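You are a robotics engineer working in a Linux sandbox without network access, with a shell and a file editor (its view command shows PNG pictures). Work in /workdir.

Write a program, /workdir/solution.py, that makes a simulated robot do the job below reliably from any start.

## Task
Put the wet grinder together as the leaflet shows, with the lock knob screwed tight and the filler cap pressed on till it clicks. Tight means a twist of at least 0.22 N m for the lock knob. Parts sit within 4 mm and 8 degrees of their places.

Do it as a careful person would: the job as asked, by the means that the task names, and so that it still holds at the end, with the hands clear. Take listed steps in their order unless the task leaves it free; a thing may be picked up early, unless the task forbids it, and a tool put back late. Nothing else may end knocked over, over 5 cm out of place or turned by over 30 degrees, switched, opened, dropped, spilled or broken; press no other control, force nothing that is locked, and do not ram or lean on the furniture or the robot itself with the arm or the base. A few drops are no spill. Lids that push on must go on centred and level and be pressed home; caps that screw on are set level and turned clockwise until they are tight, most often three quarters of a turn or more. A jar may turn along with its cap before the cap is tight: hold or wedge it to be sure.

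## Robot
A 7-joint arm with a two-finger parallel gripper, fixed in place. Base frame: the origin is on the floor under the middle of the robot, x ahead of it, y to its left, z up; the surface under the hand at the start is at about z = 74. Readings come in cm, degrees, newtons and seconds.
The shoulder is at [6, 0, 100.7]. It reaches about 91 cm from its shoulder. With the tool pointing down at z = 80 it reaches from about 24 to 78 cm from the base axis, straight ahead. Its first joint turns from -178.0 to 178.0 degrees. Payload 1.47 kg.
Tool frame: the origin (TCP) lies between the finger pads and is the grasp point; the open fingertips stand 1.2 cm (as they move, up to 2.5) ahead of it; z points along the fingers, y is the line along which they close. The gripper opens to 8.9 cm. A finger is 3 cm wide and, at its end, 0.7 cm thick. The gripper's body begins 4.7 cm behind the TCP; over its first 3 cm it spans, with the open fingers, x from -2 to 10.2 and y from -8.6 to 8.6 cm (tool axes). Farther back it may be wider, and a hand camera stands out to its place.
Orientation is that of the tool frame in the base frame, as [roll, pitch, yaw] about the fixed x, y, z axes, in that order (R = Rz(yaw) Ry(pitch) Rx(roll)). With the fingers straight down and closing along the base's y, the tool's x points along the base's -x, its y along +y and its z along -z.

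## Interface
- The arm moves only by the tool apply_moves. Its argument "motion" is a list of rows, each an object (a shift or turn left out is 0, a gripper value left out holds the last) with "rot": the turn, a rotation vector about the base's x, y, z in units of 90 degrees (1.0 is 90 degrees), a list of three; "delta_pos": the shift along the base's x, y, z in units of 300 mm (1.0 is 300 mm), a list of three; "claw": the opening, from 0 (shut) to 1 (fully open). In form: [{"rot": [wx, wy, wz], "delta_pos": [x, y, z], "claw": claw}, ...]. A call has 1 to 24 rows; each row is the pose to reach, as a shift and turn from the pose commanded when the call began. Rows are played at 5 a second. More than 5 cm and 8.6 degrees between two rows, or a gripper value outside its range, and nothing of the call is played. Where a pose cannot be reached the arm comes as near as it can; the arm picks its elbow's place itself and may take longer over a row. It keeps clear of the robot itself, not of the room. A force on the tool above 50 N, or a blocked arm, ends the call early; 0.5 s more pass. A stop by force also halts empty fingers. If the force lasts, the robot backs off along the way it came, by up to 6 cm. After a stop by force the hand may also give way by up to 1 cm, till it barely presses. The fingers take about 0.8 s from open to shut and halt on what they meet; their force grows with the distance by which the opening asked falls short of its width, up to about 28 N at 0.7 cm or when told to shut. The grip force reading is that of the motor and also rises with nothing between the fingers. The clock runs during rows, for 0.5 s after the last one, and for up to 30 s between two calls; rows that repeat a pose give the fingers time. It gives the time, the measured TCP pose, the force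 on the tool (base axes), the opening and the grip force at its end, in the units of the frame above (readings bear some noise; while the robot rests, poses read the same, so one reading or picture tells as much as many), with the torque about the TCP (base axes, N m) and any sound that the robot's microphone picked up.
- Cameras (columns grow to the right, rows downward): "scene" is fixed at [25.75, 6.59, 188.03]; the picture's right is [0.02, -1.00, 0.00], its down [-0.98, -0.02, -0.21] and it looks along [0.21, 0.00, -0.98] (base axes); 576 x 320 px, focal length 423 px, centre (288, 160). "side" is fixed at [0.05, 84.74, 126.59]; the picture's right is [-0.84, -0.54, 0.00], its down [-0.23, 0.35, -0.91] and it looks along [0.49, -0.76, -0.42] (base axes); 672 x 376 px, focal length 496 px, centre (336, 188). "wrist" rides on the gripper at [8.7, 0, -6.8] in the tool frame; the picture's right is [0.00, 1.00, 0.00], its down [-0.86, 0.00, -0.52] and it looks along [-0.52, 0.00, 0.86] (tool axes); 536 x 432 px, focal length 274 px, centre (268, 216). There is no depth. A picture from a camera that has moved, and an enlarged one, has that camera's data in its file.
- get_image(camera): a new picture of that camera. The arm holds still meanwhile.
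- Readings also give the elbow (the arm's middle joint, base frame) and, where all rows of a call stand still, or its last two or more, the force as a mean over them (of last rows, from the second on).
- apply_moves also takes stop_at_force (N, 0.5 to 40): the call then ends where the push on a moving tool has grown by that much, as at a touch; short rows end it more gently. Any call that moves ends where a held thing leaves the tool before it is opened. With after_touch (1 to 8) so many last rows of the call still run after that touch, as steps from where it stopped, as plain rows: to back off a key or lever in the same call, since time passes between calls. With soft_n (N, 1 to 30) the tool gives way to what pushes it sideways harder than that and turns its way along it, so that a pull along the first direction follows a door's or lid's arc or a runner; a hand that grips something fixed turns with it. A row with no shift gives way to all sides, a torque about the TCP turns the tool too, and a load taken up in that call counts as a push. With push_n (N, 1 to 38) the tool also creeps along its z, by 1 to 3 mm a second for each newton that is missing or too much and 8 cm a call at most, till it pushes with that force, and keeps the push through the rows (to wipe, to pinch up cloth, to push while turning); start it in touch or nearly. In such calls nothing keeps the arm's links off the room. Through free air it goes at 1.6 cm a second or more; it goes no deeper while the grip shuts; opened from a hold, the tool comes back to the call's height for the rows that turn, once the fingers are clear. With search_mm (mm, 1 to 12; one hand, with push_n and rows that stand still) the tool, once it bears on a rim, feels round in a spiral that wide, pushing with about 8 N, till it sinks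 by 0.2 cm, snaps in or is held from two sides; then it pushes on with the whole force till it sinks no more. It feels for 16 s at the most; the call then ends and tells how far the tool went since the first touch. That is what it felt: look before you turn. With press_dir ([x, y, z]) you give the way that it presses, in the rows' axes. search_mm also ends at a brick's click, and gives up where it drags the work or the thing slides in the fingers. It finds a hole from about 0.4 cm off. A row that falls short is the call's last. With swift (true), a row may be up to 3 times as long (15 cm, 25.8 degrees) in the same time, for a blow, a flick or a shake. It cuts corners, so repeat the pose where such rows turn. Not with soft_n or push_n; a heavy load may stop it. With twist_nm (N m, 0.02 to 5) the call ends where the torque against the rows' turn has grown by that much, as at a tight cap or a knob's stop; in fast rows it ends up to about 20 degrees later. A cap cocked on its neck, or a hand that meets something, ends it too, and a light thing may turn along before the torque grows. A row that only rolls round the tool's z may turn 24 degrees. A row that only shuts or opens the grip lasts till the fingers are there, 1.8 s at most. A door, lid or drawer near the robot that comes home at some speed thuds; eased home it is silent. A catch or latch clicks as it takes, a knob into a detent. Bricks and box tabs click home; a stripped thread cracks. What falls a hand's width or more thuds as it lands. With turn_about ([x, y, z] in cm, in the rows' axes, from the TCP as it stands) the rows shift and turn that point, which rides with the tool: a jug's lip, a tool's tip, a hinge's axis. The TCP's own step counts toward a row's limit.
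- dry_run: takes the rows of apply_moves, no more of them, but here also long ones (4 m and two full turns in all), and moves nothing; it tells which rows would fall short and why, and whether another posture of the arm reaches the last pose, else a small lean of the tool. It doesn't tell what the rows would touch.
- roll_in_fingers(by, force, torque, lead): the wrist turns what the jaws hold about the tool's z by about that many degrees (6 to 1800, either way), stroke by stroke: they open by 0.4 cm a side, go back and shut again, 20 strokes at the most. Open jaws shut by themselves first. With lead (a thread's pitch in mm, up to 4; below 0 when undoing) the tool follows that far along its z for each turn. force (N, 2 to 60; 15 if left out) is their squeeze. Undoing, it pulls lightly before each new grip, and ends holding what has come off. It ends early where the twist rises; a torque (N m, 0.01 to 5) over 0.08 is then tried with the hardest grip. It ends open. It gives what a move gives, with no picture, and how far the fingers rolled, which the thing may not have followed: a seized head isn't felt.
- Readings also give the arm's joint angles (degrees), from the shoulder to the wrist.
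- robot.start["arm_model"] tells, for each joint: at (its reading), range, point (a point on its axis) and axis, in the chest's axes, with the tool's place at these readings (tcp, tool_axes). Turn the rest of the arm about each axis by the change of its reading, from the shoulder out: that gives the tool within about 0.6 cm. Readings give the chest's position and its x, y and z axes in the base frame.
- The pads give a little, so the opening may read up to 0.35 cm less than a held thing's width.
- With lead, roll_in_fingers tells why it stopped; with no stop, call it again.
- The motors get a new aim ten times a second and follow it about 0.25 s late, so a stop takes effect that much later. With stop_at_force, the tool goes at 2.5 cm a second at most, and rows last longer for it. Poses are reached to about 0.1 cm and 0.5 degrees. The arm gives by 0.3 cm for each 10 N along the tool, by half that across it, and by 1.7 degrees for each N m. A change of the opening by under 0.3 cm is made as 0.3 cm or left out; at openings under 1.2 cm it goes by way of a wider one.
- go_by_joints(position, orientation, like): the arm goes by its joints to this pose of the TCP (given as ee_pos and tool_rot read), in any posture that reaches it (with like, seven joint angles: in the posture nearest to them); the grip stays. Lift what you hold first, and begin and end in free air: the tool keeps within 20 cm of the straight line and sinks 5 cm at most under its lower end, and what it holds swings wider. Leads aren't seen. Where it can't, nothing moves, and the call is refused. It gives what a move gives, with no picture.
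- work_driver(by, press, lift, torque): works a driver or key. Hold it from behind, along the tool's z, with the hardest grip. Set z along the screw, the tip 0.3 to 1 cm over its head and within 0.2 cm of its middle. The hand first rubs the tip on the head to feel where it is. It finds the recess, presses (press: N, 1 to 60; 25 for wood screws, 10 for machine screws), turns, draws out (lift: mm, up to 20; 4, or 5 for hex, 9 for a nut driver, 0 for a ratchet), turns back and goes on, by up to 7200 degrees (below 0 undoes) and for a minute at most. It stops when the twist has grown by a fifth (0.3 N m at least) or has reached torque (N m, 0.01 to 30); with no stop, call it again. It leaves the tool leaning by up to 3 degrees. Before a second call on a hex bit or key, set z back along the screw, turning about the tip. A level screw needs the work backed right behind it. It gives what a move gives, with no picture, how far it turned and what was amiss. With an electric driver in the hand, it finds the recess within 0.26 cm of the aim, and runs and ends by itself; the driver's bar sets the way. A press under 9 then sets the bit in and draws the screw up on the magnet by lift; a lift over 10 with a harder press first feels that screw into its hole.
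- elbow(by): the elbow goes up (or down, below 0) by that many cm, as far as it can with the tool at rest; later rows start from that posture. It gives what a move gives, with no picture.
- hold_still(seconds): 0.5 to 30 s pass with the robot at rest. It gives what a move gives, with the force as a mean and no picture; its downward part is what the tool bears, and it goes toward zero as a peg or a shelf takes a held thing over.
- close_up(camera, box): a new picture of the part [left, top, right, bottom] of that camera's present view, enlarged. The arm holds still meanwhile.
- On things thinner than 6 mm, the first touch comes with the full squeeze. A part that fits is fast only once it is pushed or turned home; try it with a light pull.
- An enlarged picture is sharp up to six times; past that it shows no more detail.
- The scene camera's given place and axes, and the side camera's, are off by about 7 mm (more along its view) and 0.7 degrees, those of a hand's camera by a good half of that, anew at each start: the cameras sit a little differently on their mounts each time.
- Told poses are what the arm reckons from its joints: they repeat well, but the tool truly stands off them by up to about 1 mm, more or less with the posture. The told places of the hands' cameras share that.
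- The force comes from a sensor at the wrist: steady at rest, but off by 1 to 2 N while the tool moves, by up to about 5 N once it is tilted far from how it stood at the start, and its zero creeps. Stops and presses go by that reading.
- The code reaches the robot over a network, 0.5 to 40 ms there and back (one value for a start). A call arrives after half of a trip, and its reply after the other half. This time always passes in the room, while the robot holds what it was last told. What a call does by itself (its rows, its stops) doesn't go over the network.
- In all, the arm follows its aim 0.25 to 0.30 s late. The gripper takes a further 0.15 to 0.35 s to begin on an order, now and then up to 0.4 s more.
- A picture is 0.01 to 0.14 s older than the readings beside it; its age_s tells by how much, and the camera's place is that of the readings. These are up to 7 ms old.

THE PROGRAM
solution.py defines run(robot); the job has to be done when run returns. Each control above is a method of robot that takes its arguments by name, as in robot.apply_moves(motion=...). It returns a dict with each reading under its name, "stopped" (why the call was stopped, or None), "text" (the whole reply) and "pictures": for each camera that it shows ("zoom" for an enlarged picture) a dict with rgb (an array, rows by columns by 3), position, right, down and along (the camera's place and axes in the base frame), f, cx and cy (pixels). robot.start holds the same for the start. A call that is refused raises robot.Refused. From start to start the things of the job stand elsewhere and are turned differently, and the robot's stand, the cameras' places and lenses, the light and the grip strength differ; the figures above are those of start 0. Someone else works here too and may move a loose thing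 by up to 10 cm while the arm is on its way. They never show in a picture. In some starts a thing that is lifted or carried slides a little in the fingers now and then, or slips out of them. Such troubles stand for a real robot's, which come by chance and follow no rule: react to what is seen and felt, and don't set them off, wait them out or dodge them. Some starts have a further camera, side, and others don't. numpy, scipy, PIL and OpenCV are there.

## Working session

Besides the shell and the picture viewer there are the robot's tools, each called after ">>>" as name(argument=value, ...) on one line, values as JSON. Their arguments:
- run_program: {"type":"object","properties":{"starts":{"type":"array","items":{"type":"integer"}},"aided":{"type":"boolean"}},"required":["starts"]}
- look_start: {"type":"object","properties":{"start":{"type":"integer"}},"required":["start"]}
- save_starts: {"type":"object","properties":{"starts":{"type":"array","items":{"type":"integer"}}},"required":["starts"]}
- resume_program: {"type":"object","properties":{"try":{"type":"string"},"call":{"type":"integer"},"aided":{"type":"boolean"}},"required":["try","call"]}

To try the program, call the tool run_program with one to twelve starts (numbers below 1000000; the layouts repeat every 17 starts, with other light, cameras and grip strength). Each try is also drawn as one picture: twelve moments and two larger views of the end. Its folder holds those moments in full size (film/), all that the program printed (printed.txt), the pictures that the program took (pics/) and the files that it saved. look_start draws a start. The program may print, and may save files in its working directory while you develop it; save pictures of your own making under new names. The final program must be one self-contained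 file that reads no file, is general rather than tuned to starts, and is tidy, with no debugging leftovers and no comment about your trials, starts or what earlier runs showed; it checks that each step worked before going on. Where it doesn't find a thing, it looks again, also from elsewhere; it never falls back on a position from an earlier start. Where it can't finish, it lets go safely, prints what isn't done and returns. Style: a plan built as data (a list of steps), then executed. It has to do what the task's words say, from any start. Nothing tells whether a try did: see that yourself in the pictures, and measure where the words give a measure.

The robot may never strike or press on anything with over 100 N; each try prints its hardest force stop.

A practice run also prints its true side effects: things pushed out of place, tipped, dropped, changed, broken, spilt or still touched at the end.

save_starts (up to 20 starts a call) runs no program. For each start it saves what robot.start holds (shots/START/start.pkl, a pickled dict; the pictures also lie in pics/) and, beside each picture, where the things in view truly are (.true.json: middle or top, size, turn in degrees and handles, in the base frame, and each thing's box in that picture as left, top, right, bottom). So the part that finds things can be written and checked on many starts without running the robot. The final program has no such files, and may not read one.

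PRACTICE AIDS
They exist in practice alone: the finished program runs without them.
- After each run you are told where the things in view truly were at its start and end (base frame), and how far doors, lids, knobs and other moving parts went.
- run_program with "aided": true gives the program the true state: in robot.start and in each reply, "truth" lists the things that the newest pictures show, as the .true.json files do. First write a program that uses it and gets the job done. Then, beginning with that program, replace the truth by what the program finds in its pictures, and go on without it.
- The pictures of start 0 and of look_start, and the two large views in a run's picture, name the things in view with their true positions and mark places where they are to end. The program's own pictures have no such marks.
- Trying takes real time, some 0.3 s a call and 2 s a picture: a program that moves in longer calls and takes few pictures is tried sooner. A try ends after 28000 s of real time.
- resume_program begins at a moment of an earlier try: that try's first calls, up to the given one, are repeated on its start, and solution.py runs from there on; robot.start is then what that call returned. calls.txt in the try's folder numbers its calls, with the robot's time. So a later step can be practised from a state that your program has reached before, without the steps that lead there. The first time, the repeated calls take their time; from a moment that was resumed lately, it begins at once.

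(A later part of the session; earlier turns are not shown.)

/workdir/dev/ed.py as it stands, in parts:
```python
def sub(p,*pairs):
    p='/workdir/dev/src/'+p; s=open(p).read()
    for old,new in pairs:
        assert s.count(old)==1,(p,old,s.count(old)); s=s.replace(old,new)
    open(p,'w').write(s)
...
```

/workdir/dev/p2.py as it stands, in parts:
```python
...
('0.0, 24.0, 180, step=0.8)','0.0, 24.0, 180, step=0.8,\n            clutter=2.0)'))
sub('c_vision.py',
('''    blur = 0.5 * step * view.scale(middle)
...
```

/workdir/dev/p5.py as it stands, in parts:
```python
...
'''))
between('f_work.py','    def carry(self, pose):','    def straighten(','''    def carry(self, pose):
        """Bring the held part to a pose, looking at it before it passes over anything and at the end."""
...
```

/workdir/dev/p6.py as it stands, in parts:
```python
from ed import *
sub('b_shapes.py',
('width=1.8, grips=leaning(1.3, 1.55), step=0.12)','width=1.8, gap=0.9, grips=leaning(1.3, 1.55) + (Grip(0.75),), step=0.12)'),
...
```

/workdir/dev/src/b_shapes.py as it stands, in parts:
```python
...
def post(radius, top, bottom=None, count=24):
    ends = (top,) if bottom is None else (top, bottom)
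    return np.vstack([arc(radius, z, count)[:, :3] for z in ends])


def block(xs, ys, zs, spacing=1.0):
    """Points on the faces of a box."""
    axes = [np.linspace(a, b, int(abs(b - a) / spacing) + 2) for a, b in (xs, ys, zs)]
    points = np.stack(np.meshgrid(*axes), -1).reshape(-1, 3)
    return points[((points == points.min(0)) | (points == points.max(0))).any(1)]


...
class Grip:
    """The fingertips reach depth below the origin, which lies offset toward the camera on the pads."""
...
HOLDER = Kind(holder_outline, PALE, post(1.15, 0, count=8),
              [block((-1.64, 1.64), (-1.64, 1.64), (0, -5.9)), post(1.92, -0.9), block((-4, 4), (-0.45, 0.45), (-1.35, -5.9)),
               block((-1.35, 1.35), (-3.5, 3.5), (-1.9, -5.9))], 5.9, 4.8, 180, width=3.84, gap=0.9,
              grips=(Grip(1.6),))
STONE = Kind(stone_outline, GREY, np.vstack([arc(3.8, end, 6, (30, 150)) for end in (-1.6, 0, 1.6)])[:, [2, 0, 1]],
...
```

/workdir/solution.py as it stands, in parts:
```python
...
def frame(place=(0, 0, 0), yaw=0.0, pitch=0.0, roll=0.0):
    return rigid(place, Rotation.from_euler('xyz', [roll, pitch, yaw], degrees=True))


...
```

```bash
sed -n 520,1000p /workdir/solution.py
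```

```text
    return found[0][0] if found else 0.0


def grid(middle, span, step, axes=np.eye(3)[:2]):
    ticks = np.arange(-int(span / step), int(span / step) + 1) * step
    return middle + np.stack(np.meshgrid(ticks, ticks), -1).reshape(-1, 2) @ axes


def refind(view, kind, pose, span, slack, yaw_span=0.0):
    """Look for a thing close to where it is expected; gives its pose and the quality of the fit."""
    step = max(span / 12, 0.06)
    turn = shifted(pose, -pose[:3, 3])
    turns = [frame(yaw=a) @ turn for a in (np.arange(-yaw_span, yaw_span + 1, 3.0) if kind.period else [0])]
    for _, start in search(view, kind, turns, grid(pose[:3, 3], span, step), step):
        return fit([view], kind, start, slack, 1.5 * step + 0.05)[:2]
    return pose, 0.0


# ---------------------------------------------------------------- room for the hand

class HeightMap:
    """The height of whatever stands on the table, with every solid widened by a margin."""
    CORNER, CELL, CELLS = np.array([-25.0, -100.0]), 0.1, (2000, 1350)

    def __init__(self, solids, margin, table):
        self.heights = np.full(self.CELLS, table, np.float32)
        for solid in sorted(solids, key=lambda points: points[:, 2].max()):
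            hull, top = cv2.convexHull(self.cells(solid)), float(solid[:, 2].max())
            cv2.fillConvexPoly(self.heights, hull, top)
            cv2.polylines(self.heights, [hull], True, top, max(1, round(2 * margin / self.CELL)))

    def cells(self, points):
        cells = np.rint((points[..., :2] - self.CORNER) / self.CELL)
        return np.clip(cells, 0, np.array(self.CELLS[::-1]) - 1).astype(np.int32)

    def under(self, points):
        cells = self.cells(points)
        return self.heights[cells[..., 1], cells[..., 0]]

    def gap(self, pose, points):
        points = mapped(pose, points)
        return (points[:, 2] - self.under(points)).min()


def finger_points(opening, spacing):
    y, tip = opening / 2, fingertip(opening)
    link = [block((-0.9, 0.9), (y + 1.2 + s, y + 1.9 + s), (tip - 3.7 - 1.15 * s,) * 2, spacing)
            for s in np.arange(0, 2.9, 0.4)]
    finger = np.vstack([block((-1.55, 1.55), (y, y + 0.7), (tip, tip - 1.15), spacing),
                        block((-1.55, 1.55), (y, y + 1.35), (tip - 1.15, tip - 4.3), spacing), *link])
    return np.vstack([finger, finger * (1, -1, 1)])


HAND_POINTS = np.vstack([
    block((-2.0, 2.8), (-5, 5), (-4.7, -8), 0.8), block((-3.0, 3.3), (-5, 5), (-8.3, -15), 1.0),
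    block((-5.7, -3.3), (-1.7, 1.7), (-8.3, -12.3), 0.8), block((-6, 6), (-6, 6), (-17, -29), 2.0),
    mapped(frame((9.3, 0, -8.6), pitch=-31), block(*[(-1.3, 1.3)] * 3, 0.8)),
    mapped(frame((5.8, 0, -11.0), pitch=-30), block((-2.8, 2.8), (-0.6, 0.6), (-0.5, 0.5), 0.8))])


def wrist_turn(pose):
    """Roughly the angle of the last joint at a tool pose."""
    return wrap(180.0 + bearing(pose[:3, 3]) - yaw_of(pose))


def stretch(pose):
    """How far the wrist is from the shoulder at a tool pose: in all, and outward."""
    place, along = pose[:3, 3], pose[:3, 2]
    outward = direction(bearing(place - 24.7 * along))
    across = outward - (outward @ along) * along
    wrist = place - 24.7 * along - 7.6 * across / norm(across) - SHOULDER
    return norm(wrist), wrist @ outward


def reachable(pose, spare=0.0):
    in_all, outward = stretch(pose)
    return in_all < FULL_STRETCH + spare and outward > LEAST_STRETCH - 4 * spare


def comfortable(pose):
    return reachable(pose) and abs(wrist_turn(pose)) < (150 if pose[2, 2] < -0.97 else 135)


def blend(start, goal, wound=None):
    """A straight move as a function of its share, and its turn, the way round that the last joint allows."""
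    wound = wrist_turn(start) if wound is None else wound
    first, last = yaw_of(start), yaw_of(goal)
    needed = wound - wrist_turn(goal) + wrap(bearing(goal[:3, 3]) - bearing(start[:3, 3]))
    spin = needed + wrap(last - first - needed)
    lean = turn_between(frame(yaw=-first) @ start, frame(yaw=-last) @ goal)

    def at(share):
        pose = frame(yaw=first + share * spin) @ nudge([0, 0, 0, *share * lean]) @ frame(yaw=-first) @ start
        pose[:3, 3] = start[:3, 3] + share * (goal[:3, 3] - start[:3, 3])
        return pose
    return at, abs(spin) + norm(lean)


# ---------------------------------------------------------------- the arm

class Arm:
    def __init__(self, robot):
        self.robot, self.state, self.sounds = robot, robot.start, ''
        self.wrist = robot.start['pictures']['wrist']
        self.lens = inv(self.tool) @ camera_of(self.wrist)      # the camera in the tool's frame
        self.aim = self.tool                                    # the pose last commanded
        self.holding = None                                     # the width of what the fingers hold
        self.wary = False                                       # things may not be where they are thought to be

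    @property
    def tool(self):
        roll, pitch, yaw = self.state['tool_rot']
        return frame(self.state['ee_pos'], yaw, pitch, roll)

    @property
    def opening(self):
        return self.state['width']

    def call(self, control, aim=None, **arguments):
        """Work one of the robot's controls, which is to end at aim; tells whether it was stopped early."""
        try:
            self.state = getattr(self.robot, control)(**arguments)
        except self.robot.Refused as refusal:
            raise Trouble(f'{control} was refused: {refusal}')
        stopped = self.state['stopped'] or ''
        self.aim = self.tool if stopped or aim is None else aim
        self.sounds += self.state['text'].partition('heard')[2].partition('\n')[0]
        if self.holding and ('left the tool' in stopped or self.opening < 0.8 * self.holding):
            self.holding = None
            raise Trouble('it slipped out of the fingers')
        return bool(stopped)

    def play(self, poses, **options):
        rows = [{'delta_pos': ((pose[:3, 3] - self.aim[:3, 3]) / 30).tolist(),
                 'rot': (turn_between(self.aim, pose) / 90).tolist()} for pose in poses]
        return self.call('apply_moves', poses[-1], motion=rows, **options)

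    def move(self, goal, speed=3.5):
        """Go straight through free air to a pose, by at most speed cm a row, starting and ending softly."""
        at, turn = blend(self.aim, goal, self.state['joint angles'][6])
        rows = int(1.5 * max(distance(self.aim, goal) / speed, turn / 8.0, 1.5)) + 1
        if rows > 23:
            self.move(at(0.5), speed)
            return self.move(goal, speed)
        path = [at(s * s * (3 - 2 * s)) for s in np.arange(rows + 1) / rows]
        if self.play(path[1:] + [goal], **({'stop_at_force': 12} if self.wary else {})):
            raise Trouble(f'the arm was stopped: {self.state["stopped"]}')
        missed = distance(self.tool, goal)
        if missed > 1.0 or norm(self.state['force'][:2]) > 11:
            self.play(path[-2::-1])
            self.aim = self.tool
            raise Trouble('the arm fell short of its aim or touched something')
        if missed > 0.2 or norm(turn_between(self.tool, goal)) > 0.8:
            self.aim = self.tool

    def unwind(self, goal):
        """Go to a pose in free air with the elbow up and the wrist untwisted."""
        self.call('go_by_joints', position=goal[:3, 3].tolist(),
                  orientation=Rotation.from_matrix(goal[:3, :3]).as_euler('xyz', degrees=True).tolist(),
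                  like=[float(bearing(goal[:3, 3])), 0, 0, 100, 0, 85, float(wrist_turn(goal))])
        if distance(self.tool, goal) > 1.2:
            raise Trouble('the arm fell short of its aim')

    def creep(self, goal, step=0.25, force=None):
        """Go straight to a pose in even steps; tells whether the force guard stopped it."""
        back = (self.aim - goal)[:3, 3]
        rows = int(norm(back) / step) + 1
        poses = [shifted(goal, back * (1 - k / rows)) for k in range(1, rows + 1)]
        guard = {'stop_at_force': force} if force else {}
        return any(self.play(poses[first:first + 24], **guard) for first in range(0, rows, 24))

    def settle(self, goal):
        """Come down onto a pose from just above it, taking out the sideways error on the way."""
        self.creep(lifted(goal, 0.35), 0.3)
        self.aim = shifted(self.aim, (self.tool - self.aim)[:3, 3] * (1, 1, 0))
        self.creep(goal, 0.2)

    def feel(self, force):
        """Push down, feeling round for the way in."""
        self.call('apply_moves', motion=[{}] * 2, push_n=force, search_mm=3, press_dir=[0, 0, -1])

    def roll(self, angle, step, sink=0.0, **options):
        """Turn about the upright, clockwise below 0; tells whether the turn was stopped."""
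        rows, place = int(abs(angle) / step) + 1, self.aim[:3, 3]
        return self.call('apply_moves', lifted(swung(self.aim, place, angle * UP), -sink), **options, motion=[
            {'rot': [0, 0, angle / 90 * k / rows], 'delta_pos': [0, 0, -sink / 30 * k / rows]}
            for k in range(1, rows + 1)])

    def grip(self, opening):
        self.holding = None
        self.call('apply_moves', self.aim, motion=[{'claw': float(np.clip(opening / FULL_OPENING, 0, 1))}] * 2)

    def look(self, point=None, radius=0.0):
        """A wrist picture: the whole view, or enlarged round a point."""
        if point is None:
            picture = self.robot.get_image(camera='wrist')['pictures']['wrist']
        else:
            size = np.array(self.wrist['rgb'].shape[1::-1])
            local = mapped(inv(self.tool @ self.lens), point)
            scale = self.wrist['f'] / max(local[2], 1.0)
            half = size / 2 * np.clip(2 * radius * scale / size[1], 1 / 6, 1)
            middle = np.clip((self.wrist['cx'], self.wrist['cy']) + scale * local[:2], half, size - half)
            box = np.clip([middle - half, middle + half], 0, size).ravel().tolist()
            picture = self.robot.close_up(camera='wrist', box=box)['pictures']['zoom']
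        return View(picture, self.tool @ self.lens, self.tool, self.opening)


# ---------------------------------------------------------------- the bench: what stands where

@dataclass(eq=False)
class Thing:
    name: str
    kind: Kind
    pose: Optional[np.ndarray] = None       # where it was last seen
    seated: bool = False

    @property
    def place(self):
        return self.pose[:3, 3]


LARGE = (TRAY, GRINDER, DRUM, LID)
FOOT = SHOULDER * (1, 1, 0) + TABLE * UP
STANDING = (0.5, 0.5, 0.3, 0, 0, 4)     # the slack of a part that stands upright

# Turn of the hand, pitch, and where the spindle's tip then stands in the camera's frame.
CALIBRATION_VIEWS = [(0, 0, (0, 0, 16)), (60, -30, (-8, 0, 14)), (120, 0, (0, 0, 16)), (0, -25, (0, -8, 22)),
                     (-60, -30, (8, 0, 14)), (-120, 0, (0, 2.5, 15)), (0, 20, (0, -7, 14)), (0, 0, (0, -6, 13))]


def at_ease(angle):
    """A tool pose high above everything, toward a bearing."""
    return hand(SHOULDER + 35 * direction(angle) + 17 * UP, angle + 180, -15)


def wide_lookouts(angle):
    """Places from which to look for a large thing: each a point, a height, a radius and a heading."""
    return [(FOOT + far * direction(angle + a), 48, 45, None)
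            for far, a in ((50, 5), (55, 25), (45, -20), (45, 50), (60, 0), (65, 35), (50, -50), (55, 75))]


class Bench:
    def __init__(self, robot, parts):
        self.robot, self.arm, self.table = robot, Arm(robot), TABLE
        self.tray, self.grinder, self.parts = Thing('tray', TRAY), Thing('grinder', GRINDER), parts
        self.spindle = Thing('spindle', STUD)
        self.posts, self.mistaken = [], []
        self.load, self.held = None, None       # the part in the fingers and its pose in the tool's frame

    # Moving about.

    def heights(self, margin, without=None):
        solids = [mapped(thing.pose, solid) for thing in self.known(self.load, without) for solid in thing.kind.solids]
        solids += [mapped(post, WIPER_POST) for post in self.posts if not without or apart(post, without.pose) > 1]
        if self.tray.pose is not None:
            solids += [mapped(self.tray.pose, solid) for solid in (TRAY_FLOOR, *LEAFLET)]
        return HeightMap(solids, margin, self.table)

    def level(self, kind, places):
        """How high the origin of a loose thing is when it stands at these places."""
        if kind in (TRAY, GRINDER) or self.spindle.pose is None:
            return kind.height + self.table
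        solids = [mapped(self.tray.pose, TRAY_FLOOR), *(mapped(self.grinder.pose, s) for s in GRINDER.solids[:2])]
        solids += [mapped(drum.pose, DRUM.solids[1]) for drum in self.parts if drum.kind is DRUM and drum.seated]
        return kind.height + HeightMap(solids, 0, self.table).under(places)

    def bulk(self):
        """Points on the hand and on what it holds, in the tool's frame."""
        points = [HAND_POINTS, finger_points(self.arm.opening, 1.0)]
        return np.vstack(points + [mapped(self.held, solid) for solid in (self.load.kind.solids if self.load else [])])

    def route(self, goal):
        """The poses by which to go up, across and down to a goal: the lowest way clear of everything."""
        start, bulk = self.arm.tool, self.bulk()

        def ascent(pose, level):
            """The poses by which to rise from a pose to a level, drawing in where the arm is too short."""
            top = lifted(pose, max(0.0, level - pose[2, 3]))
            straight = drawn_in = top
            while stretch(straight)[0] > FULL_STRETCH and straight[2, 3] > pose[2, 3] + 0.5:
                straight = lifted(straight, -0.5)
            for _ in range(40):
                if stretch(drawn_in)[0] < FULL_STRETCH:
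                    break
                drawn_in = shifted(drawn_in, -direction(bearing(top[:3, 3])))
            return [straight, drawn_in]

        def free(first, last):
            at, turn = blend(first, last)
            if apart(first, last) < 0.01 and turn < 0.1:
                return True
            shares = np.linspace(0, 1, int(max(distance(first, last), turn / 4)) + 2)
            return all(reachable(pose, 0.8) and room.gap(pose, bulk) > margin for pose in map(at, shares))

        for margin in np.array([1, 0.5, 0.2]) * (self.load.kind if self.load else Kind).berth:
            room = self.heights(margin)
            for level in np.arange(min(start[2, 3], goal[2, 3]), 126.0, 1.5):
                route = [start, *ascent(start, level), *ascent(goal, level)[::-1], goal]
                if all(free(*leg) for leg in zip(route, route[1:])):
                    return [last for first, last in zip(route, route[1:]) if not np.allclose(first, last, atol=1e-3)]
        raise Trouble('there is no clear way for the hand')

    def travel(self, goal, speed=3.5):
        for pose in self.route(goal):
            self.arm.move(pose, speed)

    def sighting(self, point, tool, sight):
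        """The tool pose, turned like this one, from which a point stands at sight in the camera's frame."""
        return shifted(tool, point - mapped(tool @ self.arm.lens, sight))

    def look_down(self, point, height, facing=None):
        """Bring the camera over a point, if possible with the picture's top or bottom toward facing."""
        room, bulk, options = self.heights(2.0), self.bulk(), []
        easy = bearing(point) + 180
        headings = [(abs(turn) / 40, easy + turn) for turn in range(-120, 121, 30)]
        headings += [] if facing is None else [(-6, facing), (-6, facing + 180)]
        for (cost, heading), pitch, rise, back in product(headings, (-18, -28), (0, 4, 8, 14), (0, 5, 10, 20)):
            eye = point + (height + rise) * UP - back * direction(bearing(point))
            cost += rise + 1.5 * back + (pitch if height > 40 else -pitch) / 10
            options.append((cost, self.sighting(eye, hand(eye, heading, pitch), 0 * UP)))
        for _, tool in sorted(options, key=lambda option: option[0]):
            if comfortable(tool) and room.gap(tool, bulk) > 2.0:
                return self.travel(tool)
        raise Trouble('there is no place to look from')

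    # Finding things.

    def candidates(self, view, kind, around, span, known=()):
        """The likeliest (merit, pose) pairs for a thing of this kind in a view."""
        places, found, large = grid(around, span, kind.step), [], kind in LARGE
        places[:, 2] = self.level(kind, places)
        for other in known:
            if not large and other.kind not in LARGE:
                places = places[norm((places - other.place)[:, :2], axis=1) > 1.8]
        turns = [frame(yaw=a) for a in np.arange(0, kind.period or 1, 4 if large else 8)]
        for _, pose in search(view, kind, turns, places, kind.step, True, 4 if large else 6):
            for start in [pose, *(pose @ twin for twin in kind.twins)]:
                if large:
                    fitted, merit, _ = fit([view], kind, start, (1, 1, 1, 0, 0, 5 * bool(kind.period)), 2 * kind.step)
                else:
                    fitted, merit = refind(view, kind, start, 5 * kind.step, STANDING, 9)
                    merit *= 1.0 if (abs(inv(self.tray.pose) @ fitted)[:2, 3] < (21, 10)).all() else 0.75
                merit *= likeness(view, kind, fitted, coloured=kind is STONE)
                found.append((merit, lifted(fitted, (pose - fitted)[2, 3])))
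        return found

    def known(self, *without):
        return [thing for thing in (self.tray, self.grinder, *self.parts)
                if thing.pose is not None and thing not in without]

    def vacant(self, kind, pose, others):
        """Whether a thing of this kind could stand at a pose, given where the others are."""
        if any(other is kind and distance(pose, wrong) < 1.8 for other, wrong in self.mistaken):
            return False
        if kind in (DRUM, LID):
            return all(apart(pose, other.pose) > (18 if other.kind in (DRUM, LID) else 10)
                       for other in others if other.kind in LARGE and not other.seated)
        return kind in LARGE or all(distance(pose, other.pose) > 1.8 for other in others if other.kind not in LARGE)

    def identify(self, view, things, around, span):
        """Give each of these things the best free match that the view has; gives those that got none."""
        offers = [(merit, pose, kind) for kind in dict.fromkeys(thing.kind for thing in things)
                  for merit, pose in self.candidates(view, kind, around, span, self.known(*things))
                  if merit > kind.least]
        missing = list(things)
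        for _, pose, kind in sorted(offers, key=lambda offer: (offer[2] in (DRUM, LID, SPRING), -offer[0])):
            thing = next((thing for thing in missing if thing.kind is kind), None)
            if thing and self.vacant(kind, pose, self.known(*missing)):
                thing.pose = pose
                missing.remove(thing)
        return missing

    def find(self, things, lookouts):
        """Look down from one place after another till all these things are found."""
        for point, height, radius, facing in lookouts:
            with suppress(Trouble):
                self.look_down(point, height, facing)
            things = self.identify(self.arm.look(point, radius), things, point, 1.3 * radius)
            if not things:
                return
        raise Trouble('not found: ' + ', '.join(thing.name for thing in things))

    def find_tray(self, lookouts):
        """The tray's x is made to point away from the robot, toward the leaflet."""
        self.find([self.tray], lookouts)
        if self.tray.pose[:3, 0] @ direction(bearing(self.tray.place)) < 0:
            self.tray.pose = self.tray.pose @ frame(yaw=180)

    def survey(self):
        """Take up an easy posture, find everything, and learn how the camera sits on the hand."""
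        picture = self.robot.get_image(camera='scene')['pictures']['scene']
        view = View(picture, camera_of(picture))
        shown = [offer for kind in (GRINDER, TRAY) for offer in sorted(
            self.candidates(view, kind, FOOT, 75), key=lambda offer: -offer[0])[:1] if offer[0] > 0.1]
        angle = bearing(shown[0][1][:3, 3]) if shown else 0.0
        self.arm.unwind(at_ease(angle))
        self.find([self.grinder], wide_lookouts(angle))
        angle = bearing(self.grinder.place)
        self.find_tray(wide_lookouts(angle - 20))
        self.find([part for part in self.parts if part.kind in LARGE], wide_lookouts(angle))
        self.calibrate()
        self.find_tray([(self.tray.place, 46, 36, yaw_of(self.tray.pose) + 90)] + wide_lookouts(angle - 20))
        self.find([part for part in self.parts if part.kind not in LARGE], self.lookouts())
        self.posts = [lifted(part.pose, self.table - part.place[2]) for part in self.parts if part.kind is WIPER]

    def lookouts(self):
        """Places from which to look for a small part: over the tray, then round about it."""
        across, tray = yaw_of(self.tray.pose) + 90, self.tray.pose
        return ([(self.tray.place, 35, 23, across)]
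                + [(mapped(tray, (x, 0, 0)), 28, 14, facing) for facing in (across, None) for x in (-12, 11)]
                + [(mapped(tray, (x, y, 0)), 27, 20, None) for x, y in product((0, -16, 13), (-14, 14))])

    def calibrate(self):
        """Look at the spindle's tip from all sides: that tells its place and the camera's mount."""
        arm = self.arm
        for _ in range(3):
            self.find([self.grinder], [(mapped(self.grinder.pose, (3, y, 0)), 45, 30, None) for y in (0, 8, -8)])
            tip, views, seeds = self.grinder.pose @ frame(STUD.height * UP), [], []
            for turn, pitch, sight in CALIBRATION_VIEWS:
                tool = hand(0 * UP, bearing(tip[:3, 3]) + 180 + turn, pitch)
                tools = [self.sighting(tip[:3, 3], tool, np.multiply(sight, near)) for near in (1, 0.92, 0.84)]
                for tool in list(filter(comfortable, tools))[:1]:
                    with suppress(Trouble):
                        self.travel(tool)
                    view = arm.look(tip[:3, 3], STUD.size)
                    seed, quality = refind(view, STUD, tip, 1.2, (0.3, 0.3, 0.1, 0, 0, 0))
                    if quality > 0.6:
                        views, seeds = views + [view], seeds + [seed]
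                        tip = np.mean(seeds, 0)
            if len(views) >= 5:
                tip, quality, mount = fit(views, STUD, tip, (1, 1, 1, 0, 0, 0), 0.15, (0.4,) * 3 + (0.5,) * 3, seeds)
                if quality > 0.4:
                    arm.lens, self.table = arm.lens @ mount, tip[2, 3] - STUD.height
                    self.spindle.pose, self.grinder.pose = tip, tip @ frame(-STUD.height * UP)
                    return
        raise Trouble('the spindle could not be measured')

    def track(self, view, around):
        """Notice loose parts that are no longer where they were; gives those not found again."""
        astray = []
        for part in self.parts:
            if not part.seated and part.pose is not None and view.shows(part.place[None])[0]:
                pose, quality = refind(view, part.kind, part.pose, 0.5, STANDING)
                if quality * likeness(view, part.kind, pose) < 0.12:
                    astray.append(part)
        return self.identify(view, astray, around, 22) if astray else []

    def grounded(self, kind, pose):
        """The pose, kept at a height that the surface under it allows."""
        level = self.level(kind, pose[:3, 3])
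        return lifted(pose, np.clip(pose[2, 3], level - kind.perch - 0.15, level + 0.15) - pose[2, 3])

    def locate(self, part):
        """Measure a loose part from straight above; gives the close picture of it."""
        for _ in range(6):
            above = part.place
            elsewhere = wide_lookouts(bearing(self.grinder.place)) if part.kind in LARGE else self.lookouts()
            with suppress(Trouble):
                self.look_down(above, 19)
            if part in self.track(self.arm.look(), above):
                self.find([part], [(above, 36, 28, None)] + elsewhere)
            if norm(part.place - above) > 2.5:
                continue
            view = self.arm.look(part.place, part.kind.size)
            starts = [part.pose, *(part.pose @ twin for twin in part.kind.twins)]
            fits = [refind(view, part.kind, start, 0.8, STANDING, 6) for start in starts]
            pose, quality = max(fits, key=lambda found: found[1] * likeness(view, part.kind, found[0]))
            if quality > 0.55:
                part.pose = self.grounded(part.kind, pose)
                return view
            self.mistaken.append((part.kind, part.pose))
            self.find([part], elsewhere)
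        raise Trouble('it could not be measured')


# ---------------------------------------------------------------- the plan

PARTS = {'drive ring': RING, 'drum': DRUM, 'nylon washer': WASHER, 'roller holder': HOLDER,
         'first stone': STONE, 'second stone': STONE, 'first wiper': WIPER, 'second wiper': WIPER,
         'pressure plate': PLATE, 'spring': SPRING, 'lock knob': KNOB, 'lid': LID, 'filler cap': CAP}
```

```bash
sed -n 1000,1450p /workdir/solution.py
```

```text
@dataclass(frozen=True)
class Step:
    action: str                 # the method of Fitter that does it
    part: str
    guide: str = ''             # the thing from which the seat is measured
    seats: tuple = ()           # poses of the part in the guide's frame; any free one will do
    entry: float = 0.0          # the part first meets the others this far above its seat
    guard: float = 4.0          # the force, in N, that counts as a touch
    play: float = 0.4           # a touch this far above the seat counts as home
    grips: tuple = ()           # in place of the kind's own
    detour: 'Step' = None       # where to set the part down first if there is little room to grip it


def on_axis(height, yaw=0.0):
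    return (frame(height * UP, yaw),)


def either_side(angle, radius, height):
    return tuple(frame(yaw=a) @ frame((radius, 0, height)) for a in (angle, angle + 180))


def tipped(angle, y=0.0):
    """The drum rolled about a point of its underside, in its own frame."""
    return frame((0, y, -DRUM.height), roll=angle) @ frame((0, -y, DRUM.height))


# Screwing the knob down drags the holder a little clockwise, so it is set ahead by that much.
HOLDER_SEATS = on_axis(-4.9, 3.0)
# A stone has small flats round it: set down on one, it does not roll off and turn the holder.
STONE_SEATS = tuple(seat @ frame(roll=roll) for seat in either_side(90, 5.75, -4.1) for roll in (-6, 6))
RING_ASIDE = Step('place', 'drive ring', 'spindle', (frame((0, -7.0, -14.7)),), grips=leaning(0.95, 1.0))

PLAN = [
    Step('survey', 'bench'),
    Step('place', 'drive ring', 'spindle', on_axis(-14.7), 15.9, detour=RING_ASIDE),
    Step('place', 'drum', 'spindle', on_axis(-6.25), 14.7, guard=8.0),
    Step('place', 'nylon washer', 'spindle', on_axis(-5.8), 6.3),
    Step('place', 'roller holder', 'spindle', HOLDER_SEATS, 10.8),
    Step('align', 'roller holder', 'spindle', HOLDER_SEATS, grips=(Grip(0.75),)),
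    Step('place', 'first stone', 'roller holder', STONE_SEATS, 6.2),
    Step('place', 'second stone', 'roller holder', STONE_SEATS, 6.2),
    Step('place', 'first wiper', 'roller holder', either_side(0, 3.6, -1.0), 3.9, guard=6.0, play=0.2),
    Step('place', 'second wiper', 'roller holder', either_side(0, 3.6, -1.0), 3.9, guard=6.0, play=0.2),
    Step('place', 'pressure plate', 'spindle', on_axis(-3.2), 4.9),
    Step('place', 'spring', 'spindle', on_axis(-1.4), 3.2),
    Step('place', 'lock knob', 'spindle', on_axis(1.66), 0.7, guard=3.0, play=0.3),
    Step('tighten', 'lock knob', 'spindle', on_axis(0.85), 0.8, grips=(Grip(1.5),)),
    Step('place', 'lid', 'spindle', on_axis(3.2), 1.5),
    Step('place', 'filler cap', 'lid', on_axis(0.3), 1.1, guard=12.0),
    Step('press', 'filler cap', 'lid', on_axis(0.3), guard=16.0),
]

TIGHT = 0.32            # N m
THREAD_LEAD = 0.125
STROKE = 240.0
FIRM_GRIP = 24.5        # N; enough to carry the drum upright
DRUM_LEAN = 24.0
RUB = 0.2
LEEWAY = 0.35           # how far from its seat a part may be seen
IN_PLACE = (0.3, 0.3, 0.05, 0, 0, 4)        # the slack of a part whose height is known
SEATED = (0.1, 0.1, 0.4, 1, 1, 4)
IN_HAND = (0.1, 0.1, 0.1, 2, 2, 2)          # the slack of a part between the fingers
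SLIDING = (0.02, 0.02, 0.5, 0.3, 0.3, 0.3)  # of one that may have slid down
SHIFTING = (0.1, 0.1, 0.3, 0.5, 0.5, 0.5)   # or sideways too
SWINGING = (0.1, 0.1, 0.3, 3, 3, 2)         # and of one that may also have turned
HEAVY = (DRUM, STONE, LID)


# ---------------------------------------------------------------- doing a step

class Fitter:
    def __init__(self, robot):
        self.things = {name: Thing(name, kind) for name, kind in PARTS.items()}
        self.bench = Bench(robot, list(self.things.values()))
        self.arm, self.things['spindle'] = self.bench.arm, self.bench.spindle
        self.as_seen = None     # how the camera saw the held part when the fingers had just shut

    def next_part(self, step):
        """Of two like parts, the one nearer the grinder goes first, while its choice of seats is free."""
        part = self.things[step.part]
        twin = min((other for other in self.bench.parts if other.kind is part.kind and not other.seated),
                   key=lambda other: distance(other.pose, self.bench.grinder.pose))
        part.pose, twin.pose = twin.pose, part.pose
        return part

    def choose(self, step, part):
        """The handiest way: its cost, the turn by which the part is taken, the grip, and the seat."""
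        bench, kind, guide = self.bench, part.kind, self.things[step.guide].pose
        tight, roomy = bench.heights(0.15, part), bench.heights(0.5, part)
        fingers = np.vstack([finger_points(kind.width + more, 0.35) for more in (0.5, kind.gap)])

        def cost(tool, rise):
            if not (comfortable(tool) and reachable(lifted(tool, rise))):
                return np.inf
            if tight.gap(tool, fingers) < 0.05 or tight.gap(tool, HAND_POINTS) < 0.3:
                return np.inf
            cramped = 1.5 * (roomy.gap(tool, fingers) < 0.05) + 5 * (roomy.gap(tool, HAND_POINTS) < 0.6)
            return abs(wrist_turn(tool)) / 100 + cramped

        seats = [seat for seat in step.seats if not any(
            other.seated and other.kind is kind and distance(other.pose, guide @ seat) < 2 for other in bench.parts)]
        seats, options = [seat @ turn for seat in seats for turn in kind.alike()], []
        grips = step.grips or kind.grips
        for grip in grips:
            tool = kind.tool(grip)
            taking, turn = min(((cost(part.pose @ turn @ tool, grip.depth + 3.5), turn) for turn in kind.alike()),
                               key=lambda option: option[0])
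            placing, seat = min(((cost(guide @ seat @ tool, step.entry + 2.5), seat) for seat in seats),
                                key=lambda option: option[0])
            options.append((taking + placing + abs(grip.pitch - grips[0].pitch) / 5, turn, grip, seat))
        return min(options, key=lambda option: option[0])

    def pick(self, part, grip, top_view):
        bench, arm, kind, tool = self.bench, self.arm, part.kind, part.kind.tool(grip)
        above = grip.depth + (3.8 if kind is STONE else 0.0)
        arm.grip(kind.width + kind.gap)
        bench.travel(lifted(part.pose @ tool, above + 3.0))
        view = arm.look(part.place, kind.size)
        seen, quality = refind(view, kind, part.pose, 0.5, IN_PLACE, 3)
        pose = fit([top_view, view], kind, part.pose, STANDING, 0.2, seeds=[part.pose, seen])[0]
        if quality < 0.45 or distance(pose, part.pose) > 0.6:
            raise Trouble('it is not where it was')
        part.pose, goal = pose, pose @ tool
        arm.creep(lifted(goal, above + 1.2), 0.6)
        arm.settle(lifted(goal, above + 0.4))
        if arm.creep(goal, 0.3, force=5) and distance(arm.tool, goal) > 0.3:
            raise Trouble('the fingers met something on the way down')
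        arm.grip(0)
        if abs(arm.opening - kind.width) > 0.35:
            raise Trouble('the fingers did not close on it')
        off = inv(arm.tool) @ goal
        bench.load, arm.holding, arm.sounds, arm.wary = part, arm.opening, '', False
        bench.held = nudge([off[0, 3], 0, off[2, 3], 0, turn_between(np.eye(4), off)[1], 0]) @ inv(tool)
        pose, quality, _ = fit([arm.look(part.place, kind.size)], kind, arm.tool @ bench.held, IN_HAND, 0.15)
        self.as_seen = inv(arm.tool) @ pose if quality > 0.4 else bench.held

    def check_hold(self, touched=False):
        """Allow for any slide of the part between the fingers: the simplest motion that explains the picture."""
        bench, tool, kind = self.bench, self.arm.tool, self.bench.load.kind
        before, across = tool @ self.as_seen, tool[:3, 1]
        place, rising = before[:3, 3], UP - across[2] * across
        view = self.arm.look(place, kind.size + 1.0)
        plumb = place + np.arange(-3.6 if kind is DRUM else -1.8, 0.31, 0.06)[:, None] * rising
        plane = (plumb[:, None] + np.arange(-0.6, 0.61, 0.06)[:, None] * tool[:3, 0]).reshape(-1, 3)
        motions = [(1.2, [0], plumb, SLIDING)]
        if kind.swings:
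            motions.append((1.4, range(-30, 31, 2), plane, SWINGING))
        elif touched or kind in HEAVY:
            motions.append((1.4, [0], plane, SHIFTING))
        guesses = [(1.0, before, IN_HAND), (1.1, before, SLIDING)]
        for handicap, angles, places, slack in motions:
            turns = [nudge([0, 0, 0, *angle * across]) @ shifted(before, -place) for angle in angles]
            guesses += [(handicap, start, slack) for _, start in search(view, kind, turns, places, 0.08)]
        best, now = 0.1, before
        for handicap, start, slack in guesses:
            pose, quality, _ = fit([view], kind, start, slack, 0.12)
            merit = quality * likeness(view, kind, pose) / handicap
            if quality > 0.4 and merit > best:
                best, now = merit, pose
        if distance(now, before) > 0.1 or kind.swings and norm(turn_between(before, now)) > 2.5:
            now = inv(tool) @ now
            bench.held, self.as_seen = now @ inv(self.as_seen) @ bench.held, now

    def overlook(self, thing, tool):
        """A close picture of a thing from above, with the hand turned as nearly like tool as it can be."""
        bench, room, bulk = self.bench, self.bench.heights(2.0), self.bench.bulk()
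        for turn, far in product((0, 25, -25, 50, -50, 90, -90, 135, -135, 180), range(13, 28)):
            lookout = bench.sighting(thing.place, frame(yaw=turn) @ tool, (0, -0.44 * far, 0.9 * far))
            if comfortable(lookout) and room.gap(lookout, bulk) > 2.0:
                bench.travel(lookout)
                break
        return self.arm.look(thing.place, thing.kind.size)

    def sight(self, guide, tool):
        """Measure the guide afresh, with the hand turned as it will be at the seat."""
        pose, quality = refind(self.overlook(guide, tool), guide.kind, guide.pose,
                               0.6, (0.3, 0.3, 0.01, 0, 0, 4 * (guide.kind is HOLDER)), 9)
        if quality < 0.5:
            raise Trouble(f'the {guide.name} is not where it was')
        guide.pose = pose

    def lift(self, part):
        """Take up the load; gives the angle by which it is tipped, which eases it for a weak grip."""
        arm, lean = self.arm, 0.0
        if part.kind is DRUM and arm.state['grasp_force'] < FIRM_GRIP:
            side = np.sign(mapped(inv(part.pose), self.bench.grinder.place)[1])
            lean, shares = side * DRUM_LEAN, (1 - np.cos(np.linspace(0, np.pi, 15)[1:])) / 2
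            arm.play([part.pose @ tipped(lean * share, -10.2 * side) @ inv(part.pose) @ arm.aim for share in shares])
        arm.move(lifted(arm.aim, 2.5), 0.6)
        return lean

    def carry(self, pose):
        """Bring the held part to a pose, looking at it before it passes over anything and at the end."""
        bench, speed = self.bench, 2.0 if self.bench.load.kind in HEAVY else 3.0
        for waypoint in bench.route(pose @ inv(bench.held))[:-1][:1]:
            self.arm.move(waypoint, speed)
            self.check_hold()
        bench.travel(pose @ inv(bench.held), speed)
        self.check_hold()

    def straighten(self, step, seat, lean):
        """Right the tipped drum as it goes over the stud, then let it rub on the shaft, which bears part of it."""
        depths = np.linspace(0.2, step.entry - 0.8, 24)
        path = [lifted(seat, step.entry - depth) @ frame((0, np.interp(depth, (6.3, 7.5), (0, RUB)), 0))
                @ tipped(np.interp(depth, (0, 4.4), (lean, 0))) @ inv(self.bench.held) for depth in depths]
        self.arm.play(path, stop_at_force=18)

    def lower(self, step, seat):
        """Go down till the part is home, feeling for the way where it catches."""
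        arm, feels = self.arm, 0

        def short():
            return (arm.tool @ self.bench.held - seat)[2, 3]

        for _ in range(9):
            before = short()
            arm.creep(lifted(arm.aim, -0.45 - before), 0.2, force=step.guard)
            if short() > step.play and before - short() < 0.1:
                self.check_hold(touched=True)
                if short() > step.play:
                    if feels == 2:
                        return False
                    arm.feel(10)
                    feels += 1
            if short() <= step.play:
                return True
        return False

    def insert(self, step, seat, lean=0.0):
        """Carry the held part over a seat and lower it; if it does not go home, draw it up again."""
        arm, over = self.arm, lifted(seat @ tipped(lean), step.entry)
        self.carry(lifted(over, 2.5))
        over = over @ inv(self.bench.held)
        arm.move(lifted(over, 1.3), 1.0)
        arm.settle(lifted(over, 0.4))
        if lean:
            self.straighten(step, seat, lean)
        home = self.lower(step, seat)
        if not home:
            arm.creep(lifted(arm.aim, 2.5 + (over - arm.aim)[2, 3]), 0.4)
        return home

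    def release(self, part, pose):
        self.arm.grip(part.kind.width + part.kind.gap)
        self.bench.load, part.pose = None, pose
        self.withdraw(3.0)

    def withdraw(self, height):
        if self.arm.creep(self.arm.aim @ frame((0, 0, -height)), 0.5, force=8):
            raise Trouble('the fingers caught on something')

    def sits(self, part):
        """Whether a part is seen where it should be, at a second look from above if need be."""
        def seen(view):
            pose, quality = refind(view, kind, part.pose, 0.5, SEATED, 30 if kind is KNOB else 6)
            return quality * likeness(view, kind, pose) > least and distance(pose, part.pose) < LEEWAY

        kind, least = part.kind, 0.1 if part.kind is STONE else 0.17
        return seen(self.arm.look(part.place, kind.size + 0.5)) or seen(self.overlook(part, self.arm.tool))

    def fell_home(self, step, part):
        """Whether a part that was last seen over a seat sits there now."""
        last_seen = part.pose
        for seat in step.seats:
            part.pose = self.things[step.guide].pose @ seat
            if apart(part.pose, last_seen) < 3.0 and self.sits(part):
                return True
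        part.pose = last_seen
        return False

    def transfer(self, step, part):
        """Take a part from where it lies to its seat."""
        bench, arm, guide, kind = self.bench, self.arm, self.things[step.guide], part.kind
        top_view = bench.locate(part)
        cost, turn, grip, seat = self.choose(step, part)
        if step.detour and cost > 1.5:
            self.transfer(step.detour, part)
            top_view = bench.locate(part)
            cost, turn, grip, seat = self.choose(step, part)
        if cost == np.inf:
            raise Trouble('there is no room to grip it')
        part.pose = part.pose @ turn
        self.pick(part, grip, top_view)
        lean = self.lift(part)
        for _ in range(3):
            if step.entry and kind not in (DRUM, LID):
                self.sight(guide, guide.pose @ seat @ inv(bench.held))
            if self.insert(step, guide.pose @ seat, lean):
                break
        else:
            raise Trouble('it does not go on')
        self.release(part, guide.pose @ seat)
        arm.move(lifted(arm.aim, grip.depth + 2.0 + 3.8 * (kind is STONE)))
        if not self.sits(part):
            raise Trouble('it does not sit in its place')

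    def reach_round(self, goal, opening):
        """Bring the open fingers down round a seated part."""
        self.arm.grip(opening)
        self.bench.travel(lifted(goal, 4.0))
        self.arm.creep(lifted(goal, 2.3), 0.6)
        self.arm.settle(lifted(goal, 1.9))
        if self.arm.creep(goal, 0.3, force=5):
            raise Trouble('the fingers met something on the way down')

    # The actions of the plan.

    def survey(self, _):
        self.bench.survey()

    def place(self, step):
        part = self.next_part(step)
        if not self.fell_home(step, part):
            self.transfer(step, part)
        part.seated = True

    def align(self, step):
        """Turn the holder within its play on the spindle till its pegs lie along the grinder."""
        arm, holder, tool, opening = self.arm, self.things[step.part], HOLDER.tool(step.grips[0]), 4.3
        seat = min((self.things[step.guide].pose @ step.seats[0] @ turn for turn in HOLDER.alike()),
                   key=lambda pose: abs(wrist_turn(pose @ tool)))
        for tolerance in (1.2, 1.2, 2.0, 3.0):
            self.sight(holder, seat @ tool)
            error = wrap(2 * (yaw_of(seat) - yaw_of(holder.pose))) / 2
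            if abs(error) < tolerance:
                return
            self.reach_round(seat @ frame(yaw=-error) @ tool, opening)
            arm.grip(0)
            arm.roll(error, 1.5, twist_nm=0.5)
            arm.grip(opening)
            self.withdraw(3.0)
            holder.pose = seat
        raise Trouble('it does not stay in line')

    def tighten(self, step):
        """Turn the knob, stroke by stroke, till two strokes running end at the twist that is wanted."""
        arm, knob, stops = self.arm, self.things[step.part], 0
        seat, opening = self.things[step.guide].pose @ step.seats[0], KNOB.width + KNOB.gap
        wound = frame(seat[:3, 3], bearing(seat[:3, 3]) + 180 + STROKE / 2) @ KNOB.tool(step.grips[0])
        self.reach_round(lifted(wound, step.entry), opening)
        for _ in range(16):
            arm.grip(0)
            angle, step_angle = (-40, 2.5) if stops else (-STROKE, 15.5)
            stopped = arm.roll(angle, step_angle, THREAD_LEAD * -angle / 360, twist_nm=TIGHT)
            stops = stops + 1 if stopped and 'torque' in arm.state['stopped'] else 0
            arm.grip(opening)
            if stops == 2:
                knob.pose = frame(seat[:3, 3], yaw_of(arm.tool))
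                self.withdraw(step.grips[0].depth + 5.0)
                if not self.sits(knob):
                    raise Trouble('it jams before it is down')
                return
            arm.roll((yaw_of(wound) - yaw_of(arm.aim) + 20) % 360 - 20, 20)
        raise Trouble('the knob does not get tight')

    def press(self, step):
        """Press the cap with the fingertips if it has not clicked yet."""
        arm, cap = self.arm, self.things[step.part]
        if 'snap' in arm.sounds:
            return
        goal = hand(cap.place + fingertip(2.0) * UP, bearing(cap.place) + 180)
        arm.grip(2.0)
        self.bench.travel(lifted(goal, 3.0))
        arm.creep(lifted(goal, 0.8), 0.5)
        arm.creep(lifted(goal, -0.9), 0.1, force=step.guard)
        self.withdraw(5.0)
        if 'snap' not in arm.sounds:
            raise Trouble('it does not click')

    # When something goes wrong.

    def recover(self):
        """Get the hand free after a mishap, leaving the part where it can be taken again."""
        bench, arm, part = self.bench, self.arm, self.bench.load
        arm.wary = True
        if part and arm.holding:
            self.check_hold(touched=True)
            if self.insert(Step('place', part.name, entry=3.0), part.pose):
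                self.release(part, part.pose)
        elif part:
            pose = arm.tool @ bench.held
            self.release(part, frame((*pose[:2, 3], bench.level(part.kind, pose[:3, 3])), yaw_of(pose)))
        else:
            arm.grip(arm.opening + 1.0)
            self.withdraw(3.0)

    def free_hand(self):
        for _ in range(3):
            with suppress(Trouble):
                self.recover()
            if not self.bench.load:
                return
        raise Trouble('the part in the hand cannot be put down')

    def carry_out(self, step):
        for _ in range(5):
            try:
                if abs(self.arm.state['joint angles'][2]) > 75:
                    self.stand_clear()
                    self.arm.unwind(self.arm.aim)
                return getattr(self, step.action)(step)
            except Trouble as trouble:
                print(f'{step.action} {step.part}: {trouble}')
                self.free_hand()
        raise Trouble(f'could not {step.action} the {step.part}')

    def stand_clear(self):
        """Let go of anything still held, on whatever lies below it, and draw the hand back."""
        arm = self.arm
        if self.bench.load:
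            with suppress(Trouble):
                arm.creep(lifted(arm.aim, TABLE - arm.aim[2, 3]), 0.5, force=4)
            self.release(self.bench.load, arm.tool @ self.bench.held)
        self.bench.travel(at_ease(bearing(arm.tool[:3, 3])))


def run(robot):
    fitter, undone = Fitter(robot), list(PLAN)
    try:
        while undone:
            fitter.carry_out(undone[0])
            undone.pop(0)
    except Trouble as trouble:
        print(f'Giving up: {trouble}.  Not done: ' + ', '.join(f'{step.action} {step.part}' for step in undone))
    try:
        fitter.stand_clear()
    except Trouble as trouble:
        print(f'The hand could not be drawn back: {trouble}')
```

```bash
cd /workdir; awk 'length>120{print FILENAME": "FNR": "length}' solution.py; python -m pyflakes solution.py 2>&1 | head; python - <<'E'
import ast,re,collections
src=open('solution.py').read()
tree=ast.parse(src)
defs=set()
for n in ast.walk(tree):
    if isinstance(n,(ast.FunctionDef,ast.ClassDef)): defs.add(n.name)
    if isinstance(n,ast.Name) and isinstance(n.ctx,ast.Store): defs.add(n.id)
    if isinstance(n,ast.Attribute) and isinstance(n.ctx,ast.Store): defs.add(n.attr)
    if isinstance(n,ast.arg): defs.add(n.arg)
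    if isinstance(n,ast.alias): defs.add((n.asname or n.name))
for d in sorted(defs):
    c=len(re.findall(r'\b'+re.escape(d)+r'\b',src))
    if c<2: print('once',d)
# unused args / locals per function
for f in ast.walk(tree):
    if isinstance(f,ast.FunctionDef):
        stores={n.id for n in ast.walk(f) if isinstance(n,ast.Name) and isinstance(n.ctx,ast.Store)}|{a.arg for a in f.args.args}
        loads={n.id for n in ast.walk(f) if isinstance(n,ast.Name) and isinstance(n.ctx,ast.Load)}
        u=stores-loads-{'_','self'}
        if u: print(f.name,u)
E
grep -n "grid(" solution.py; grep -n "LEAFLET" solution.py; cat dev/build.py
```

```text
solution.py: 327: 126
python3.13: No module named pyflakes
drum_outline {'eye'}
washer_outline {'eye'}
holder_outline {'eye'}
plate_outline {'eye'}
lid_outline {'eye'}
tray_outline {'eye'}
249:    points = np.stack(np.meshgrid(*axes), -1).reshape(-1, 3)
523:def grid(middle, span, step, axes=np.eye(3)[:2]):
525:    return middle + np.stack(np.meshgrid(ticks, ticks), -1).reshape(-1, 2) @ axes
533:    for _, start in search(view, kind, turns, grid(pose[:3, 3], span, step), step):
849:        places, found, large = grid(around, span, kind.step), [], kind in LARGE
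361:LEAFLET = [block((21 + z / 1.9, 48), (-34, 24), (0, z + 2), 99) for z in range(0, 28, 2)]   # in the tray's frame
775:            solids += [mapped(self.tray.pose, solid) for solid in (TRAY_FLOOR, *LEAFLET)]
import sys,glob
src=''.join(open(f).read() for f in sorted(glob.glob('/workdir/dev/src/?_*.py')))
src=src.rstrip('\n')+'\n'
open('/workdir/dev/core.py','w').write(src)
for extra in sys.argv[1:]: src+='\n\n'+open('/workdir/dev/'+extra).read()
open('/workdir/solution.py','w').write(src)
```

View /workdir/runs/057_start110/film.png

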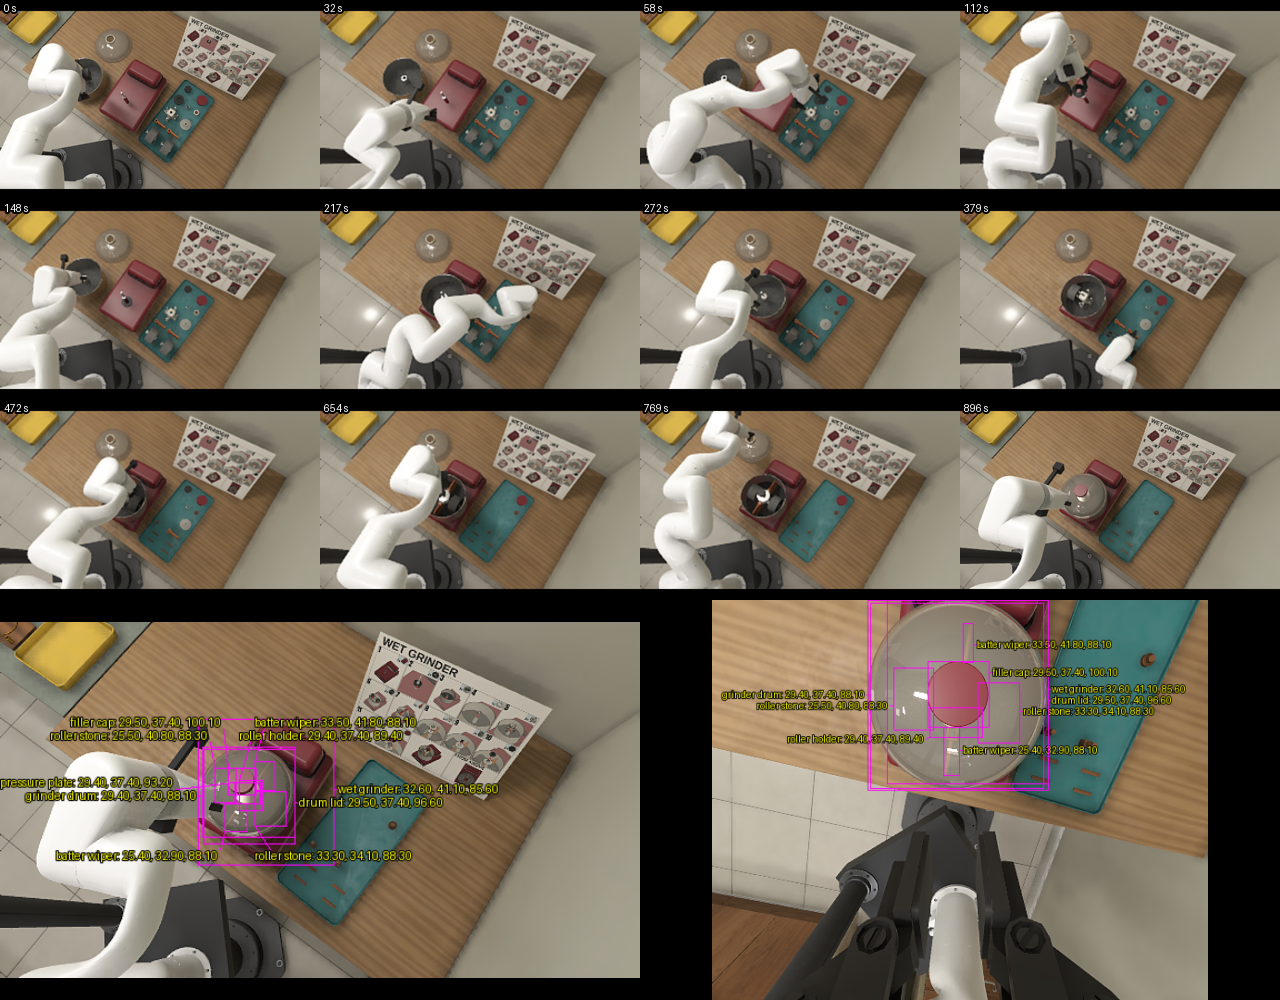

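```bash
cd /workdir/dev; cp -r src src_057; python - <<'E'
from ed import *
sub('b_shapes.py',
("""              [block((-1.64, 1.64), (-1.64, 1.64), (0, -5.9)), post(1.92, -0.9), block((-4, 4), (-0.45, 0.45), (-1.35, -5.9)),
               block((-1.35, 1.35), (-3.5, 3.5), (-1.9, -5.9))], 5.9, 4.8, 180, width=3.84, gap=0.9,
              grips=(Grip(1.6),))""",
"""              [block((-1.64, 1.64), (-1.64, 1.64), (0, -5.9)), post(1.92, -0.9),
               block((-4, 4), (-0.45, 0.45), (-1.35, -5.9)), block((-1.35, 1.35), (-3.5, 3.5), (-1.9, -5.9))],
              5.9, 4.8, 180, width=3.84, gap=0.9, grips=(Grip(1.6),))"""),
("""LEAFLET = [block((21 + z / 1.9, 48), (-34, 24), (0, z + 2), 99) for z in range(0, 28, 2)]   # in the tray's frame""",
"""# The leaflet leans behind the tray; the hand keeps out of this wedge, given in the tray's frame.
LEAFLET = [block((21 + z / 1.9, 48), (-34, 24), (0, z + 2), 99) for z in range(0, 28, 2)]"""))
sub('c_vision.py',
("def grid(middle, span, step, axes=np.eye(3)[:2]):\n", "def grid(middle, span, step):\n    \"\"\"A level square of points.\"\"\"\n"),
("    return middle + np.stack(np.meshgrid(ticks, ticks), -1).reshape(-1, 2) @ axes","    return middle + np.stack(np.meshgrid(ticks, ticks, 0), -1).reshape(-1, 3)"))
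sub('f_work.py',("    detour: 'Step' = None       # where to set the part down first if there is little room to grip it",
"    detour: Optional['Step'] = None     # where to set the part down first if there is little room to grip it"))
E
python build.py; cd ..; awk 'length>120{print FILENAME": "FNR": "length}' solution.py; python - <<'E'
import solution as s, numpy as np
g=s.grid(np.array([1.,2,3]),0.5,0.25)
ticks=np.arange(-2,3)*.25
h=np.array([1.,2,3])+np.stack(np.meshgrid(ticks,ticks),-1).reshape(-1,2)@np.eye(3)[:2]
print(np.allclose(g,h), g.dtype)
E
rm -rf __pycache__; cat dev/ed.py
```

```text
True float64
def sub(p,*pairs):
    p='/workdir/dev/src/'+p; s=open(p).read()
    for old,new in pairs:
        assert s.count(old)==1,(p,old,s.count(old)); s=s.replace(old,new)
    open(p,'w').write(s)
def between(p,a,b,new):
    p='/workdir/dev/src/'+p; s=open(p).read(); i=s.index(a); j=s.index(b,i) if b else len(s); open(p,'w').write(s[:i]+new+s[j:])
```

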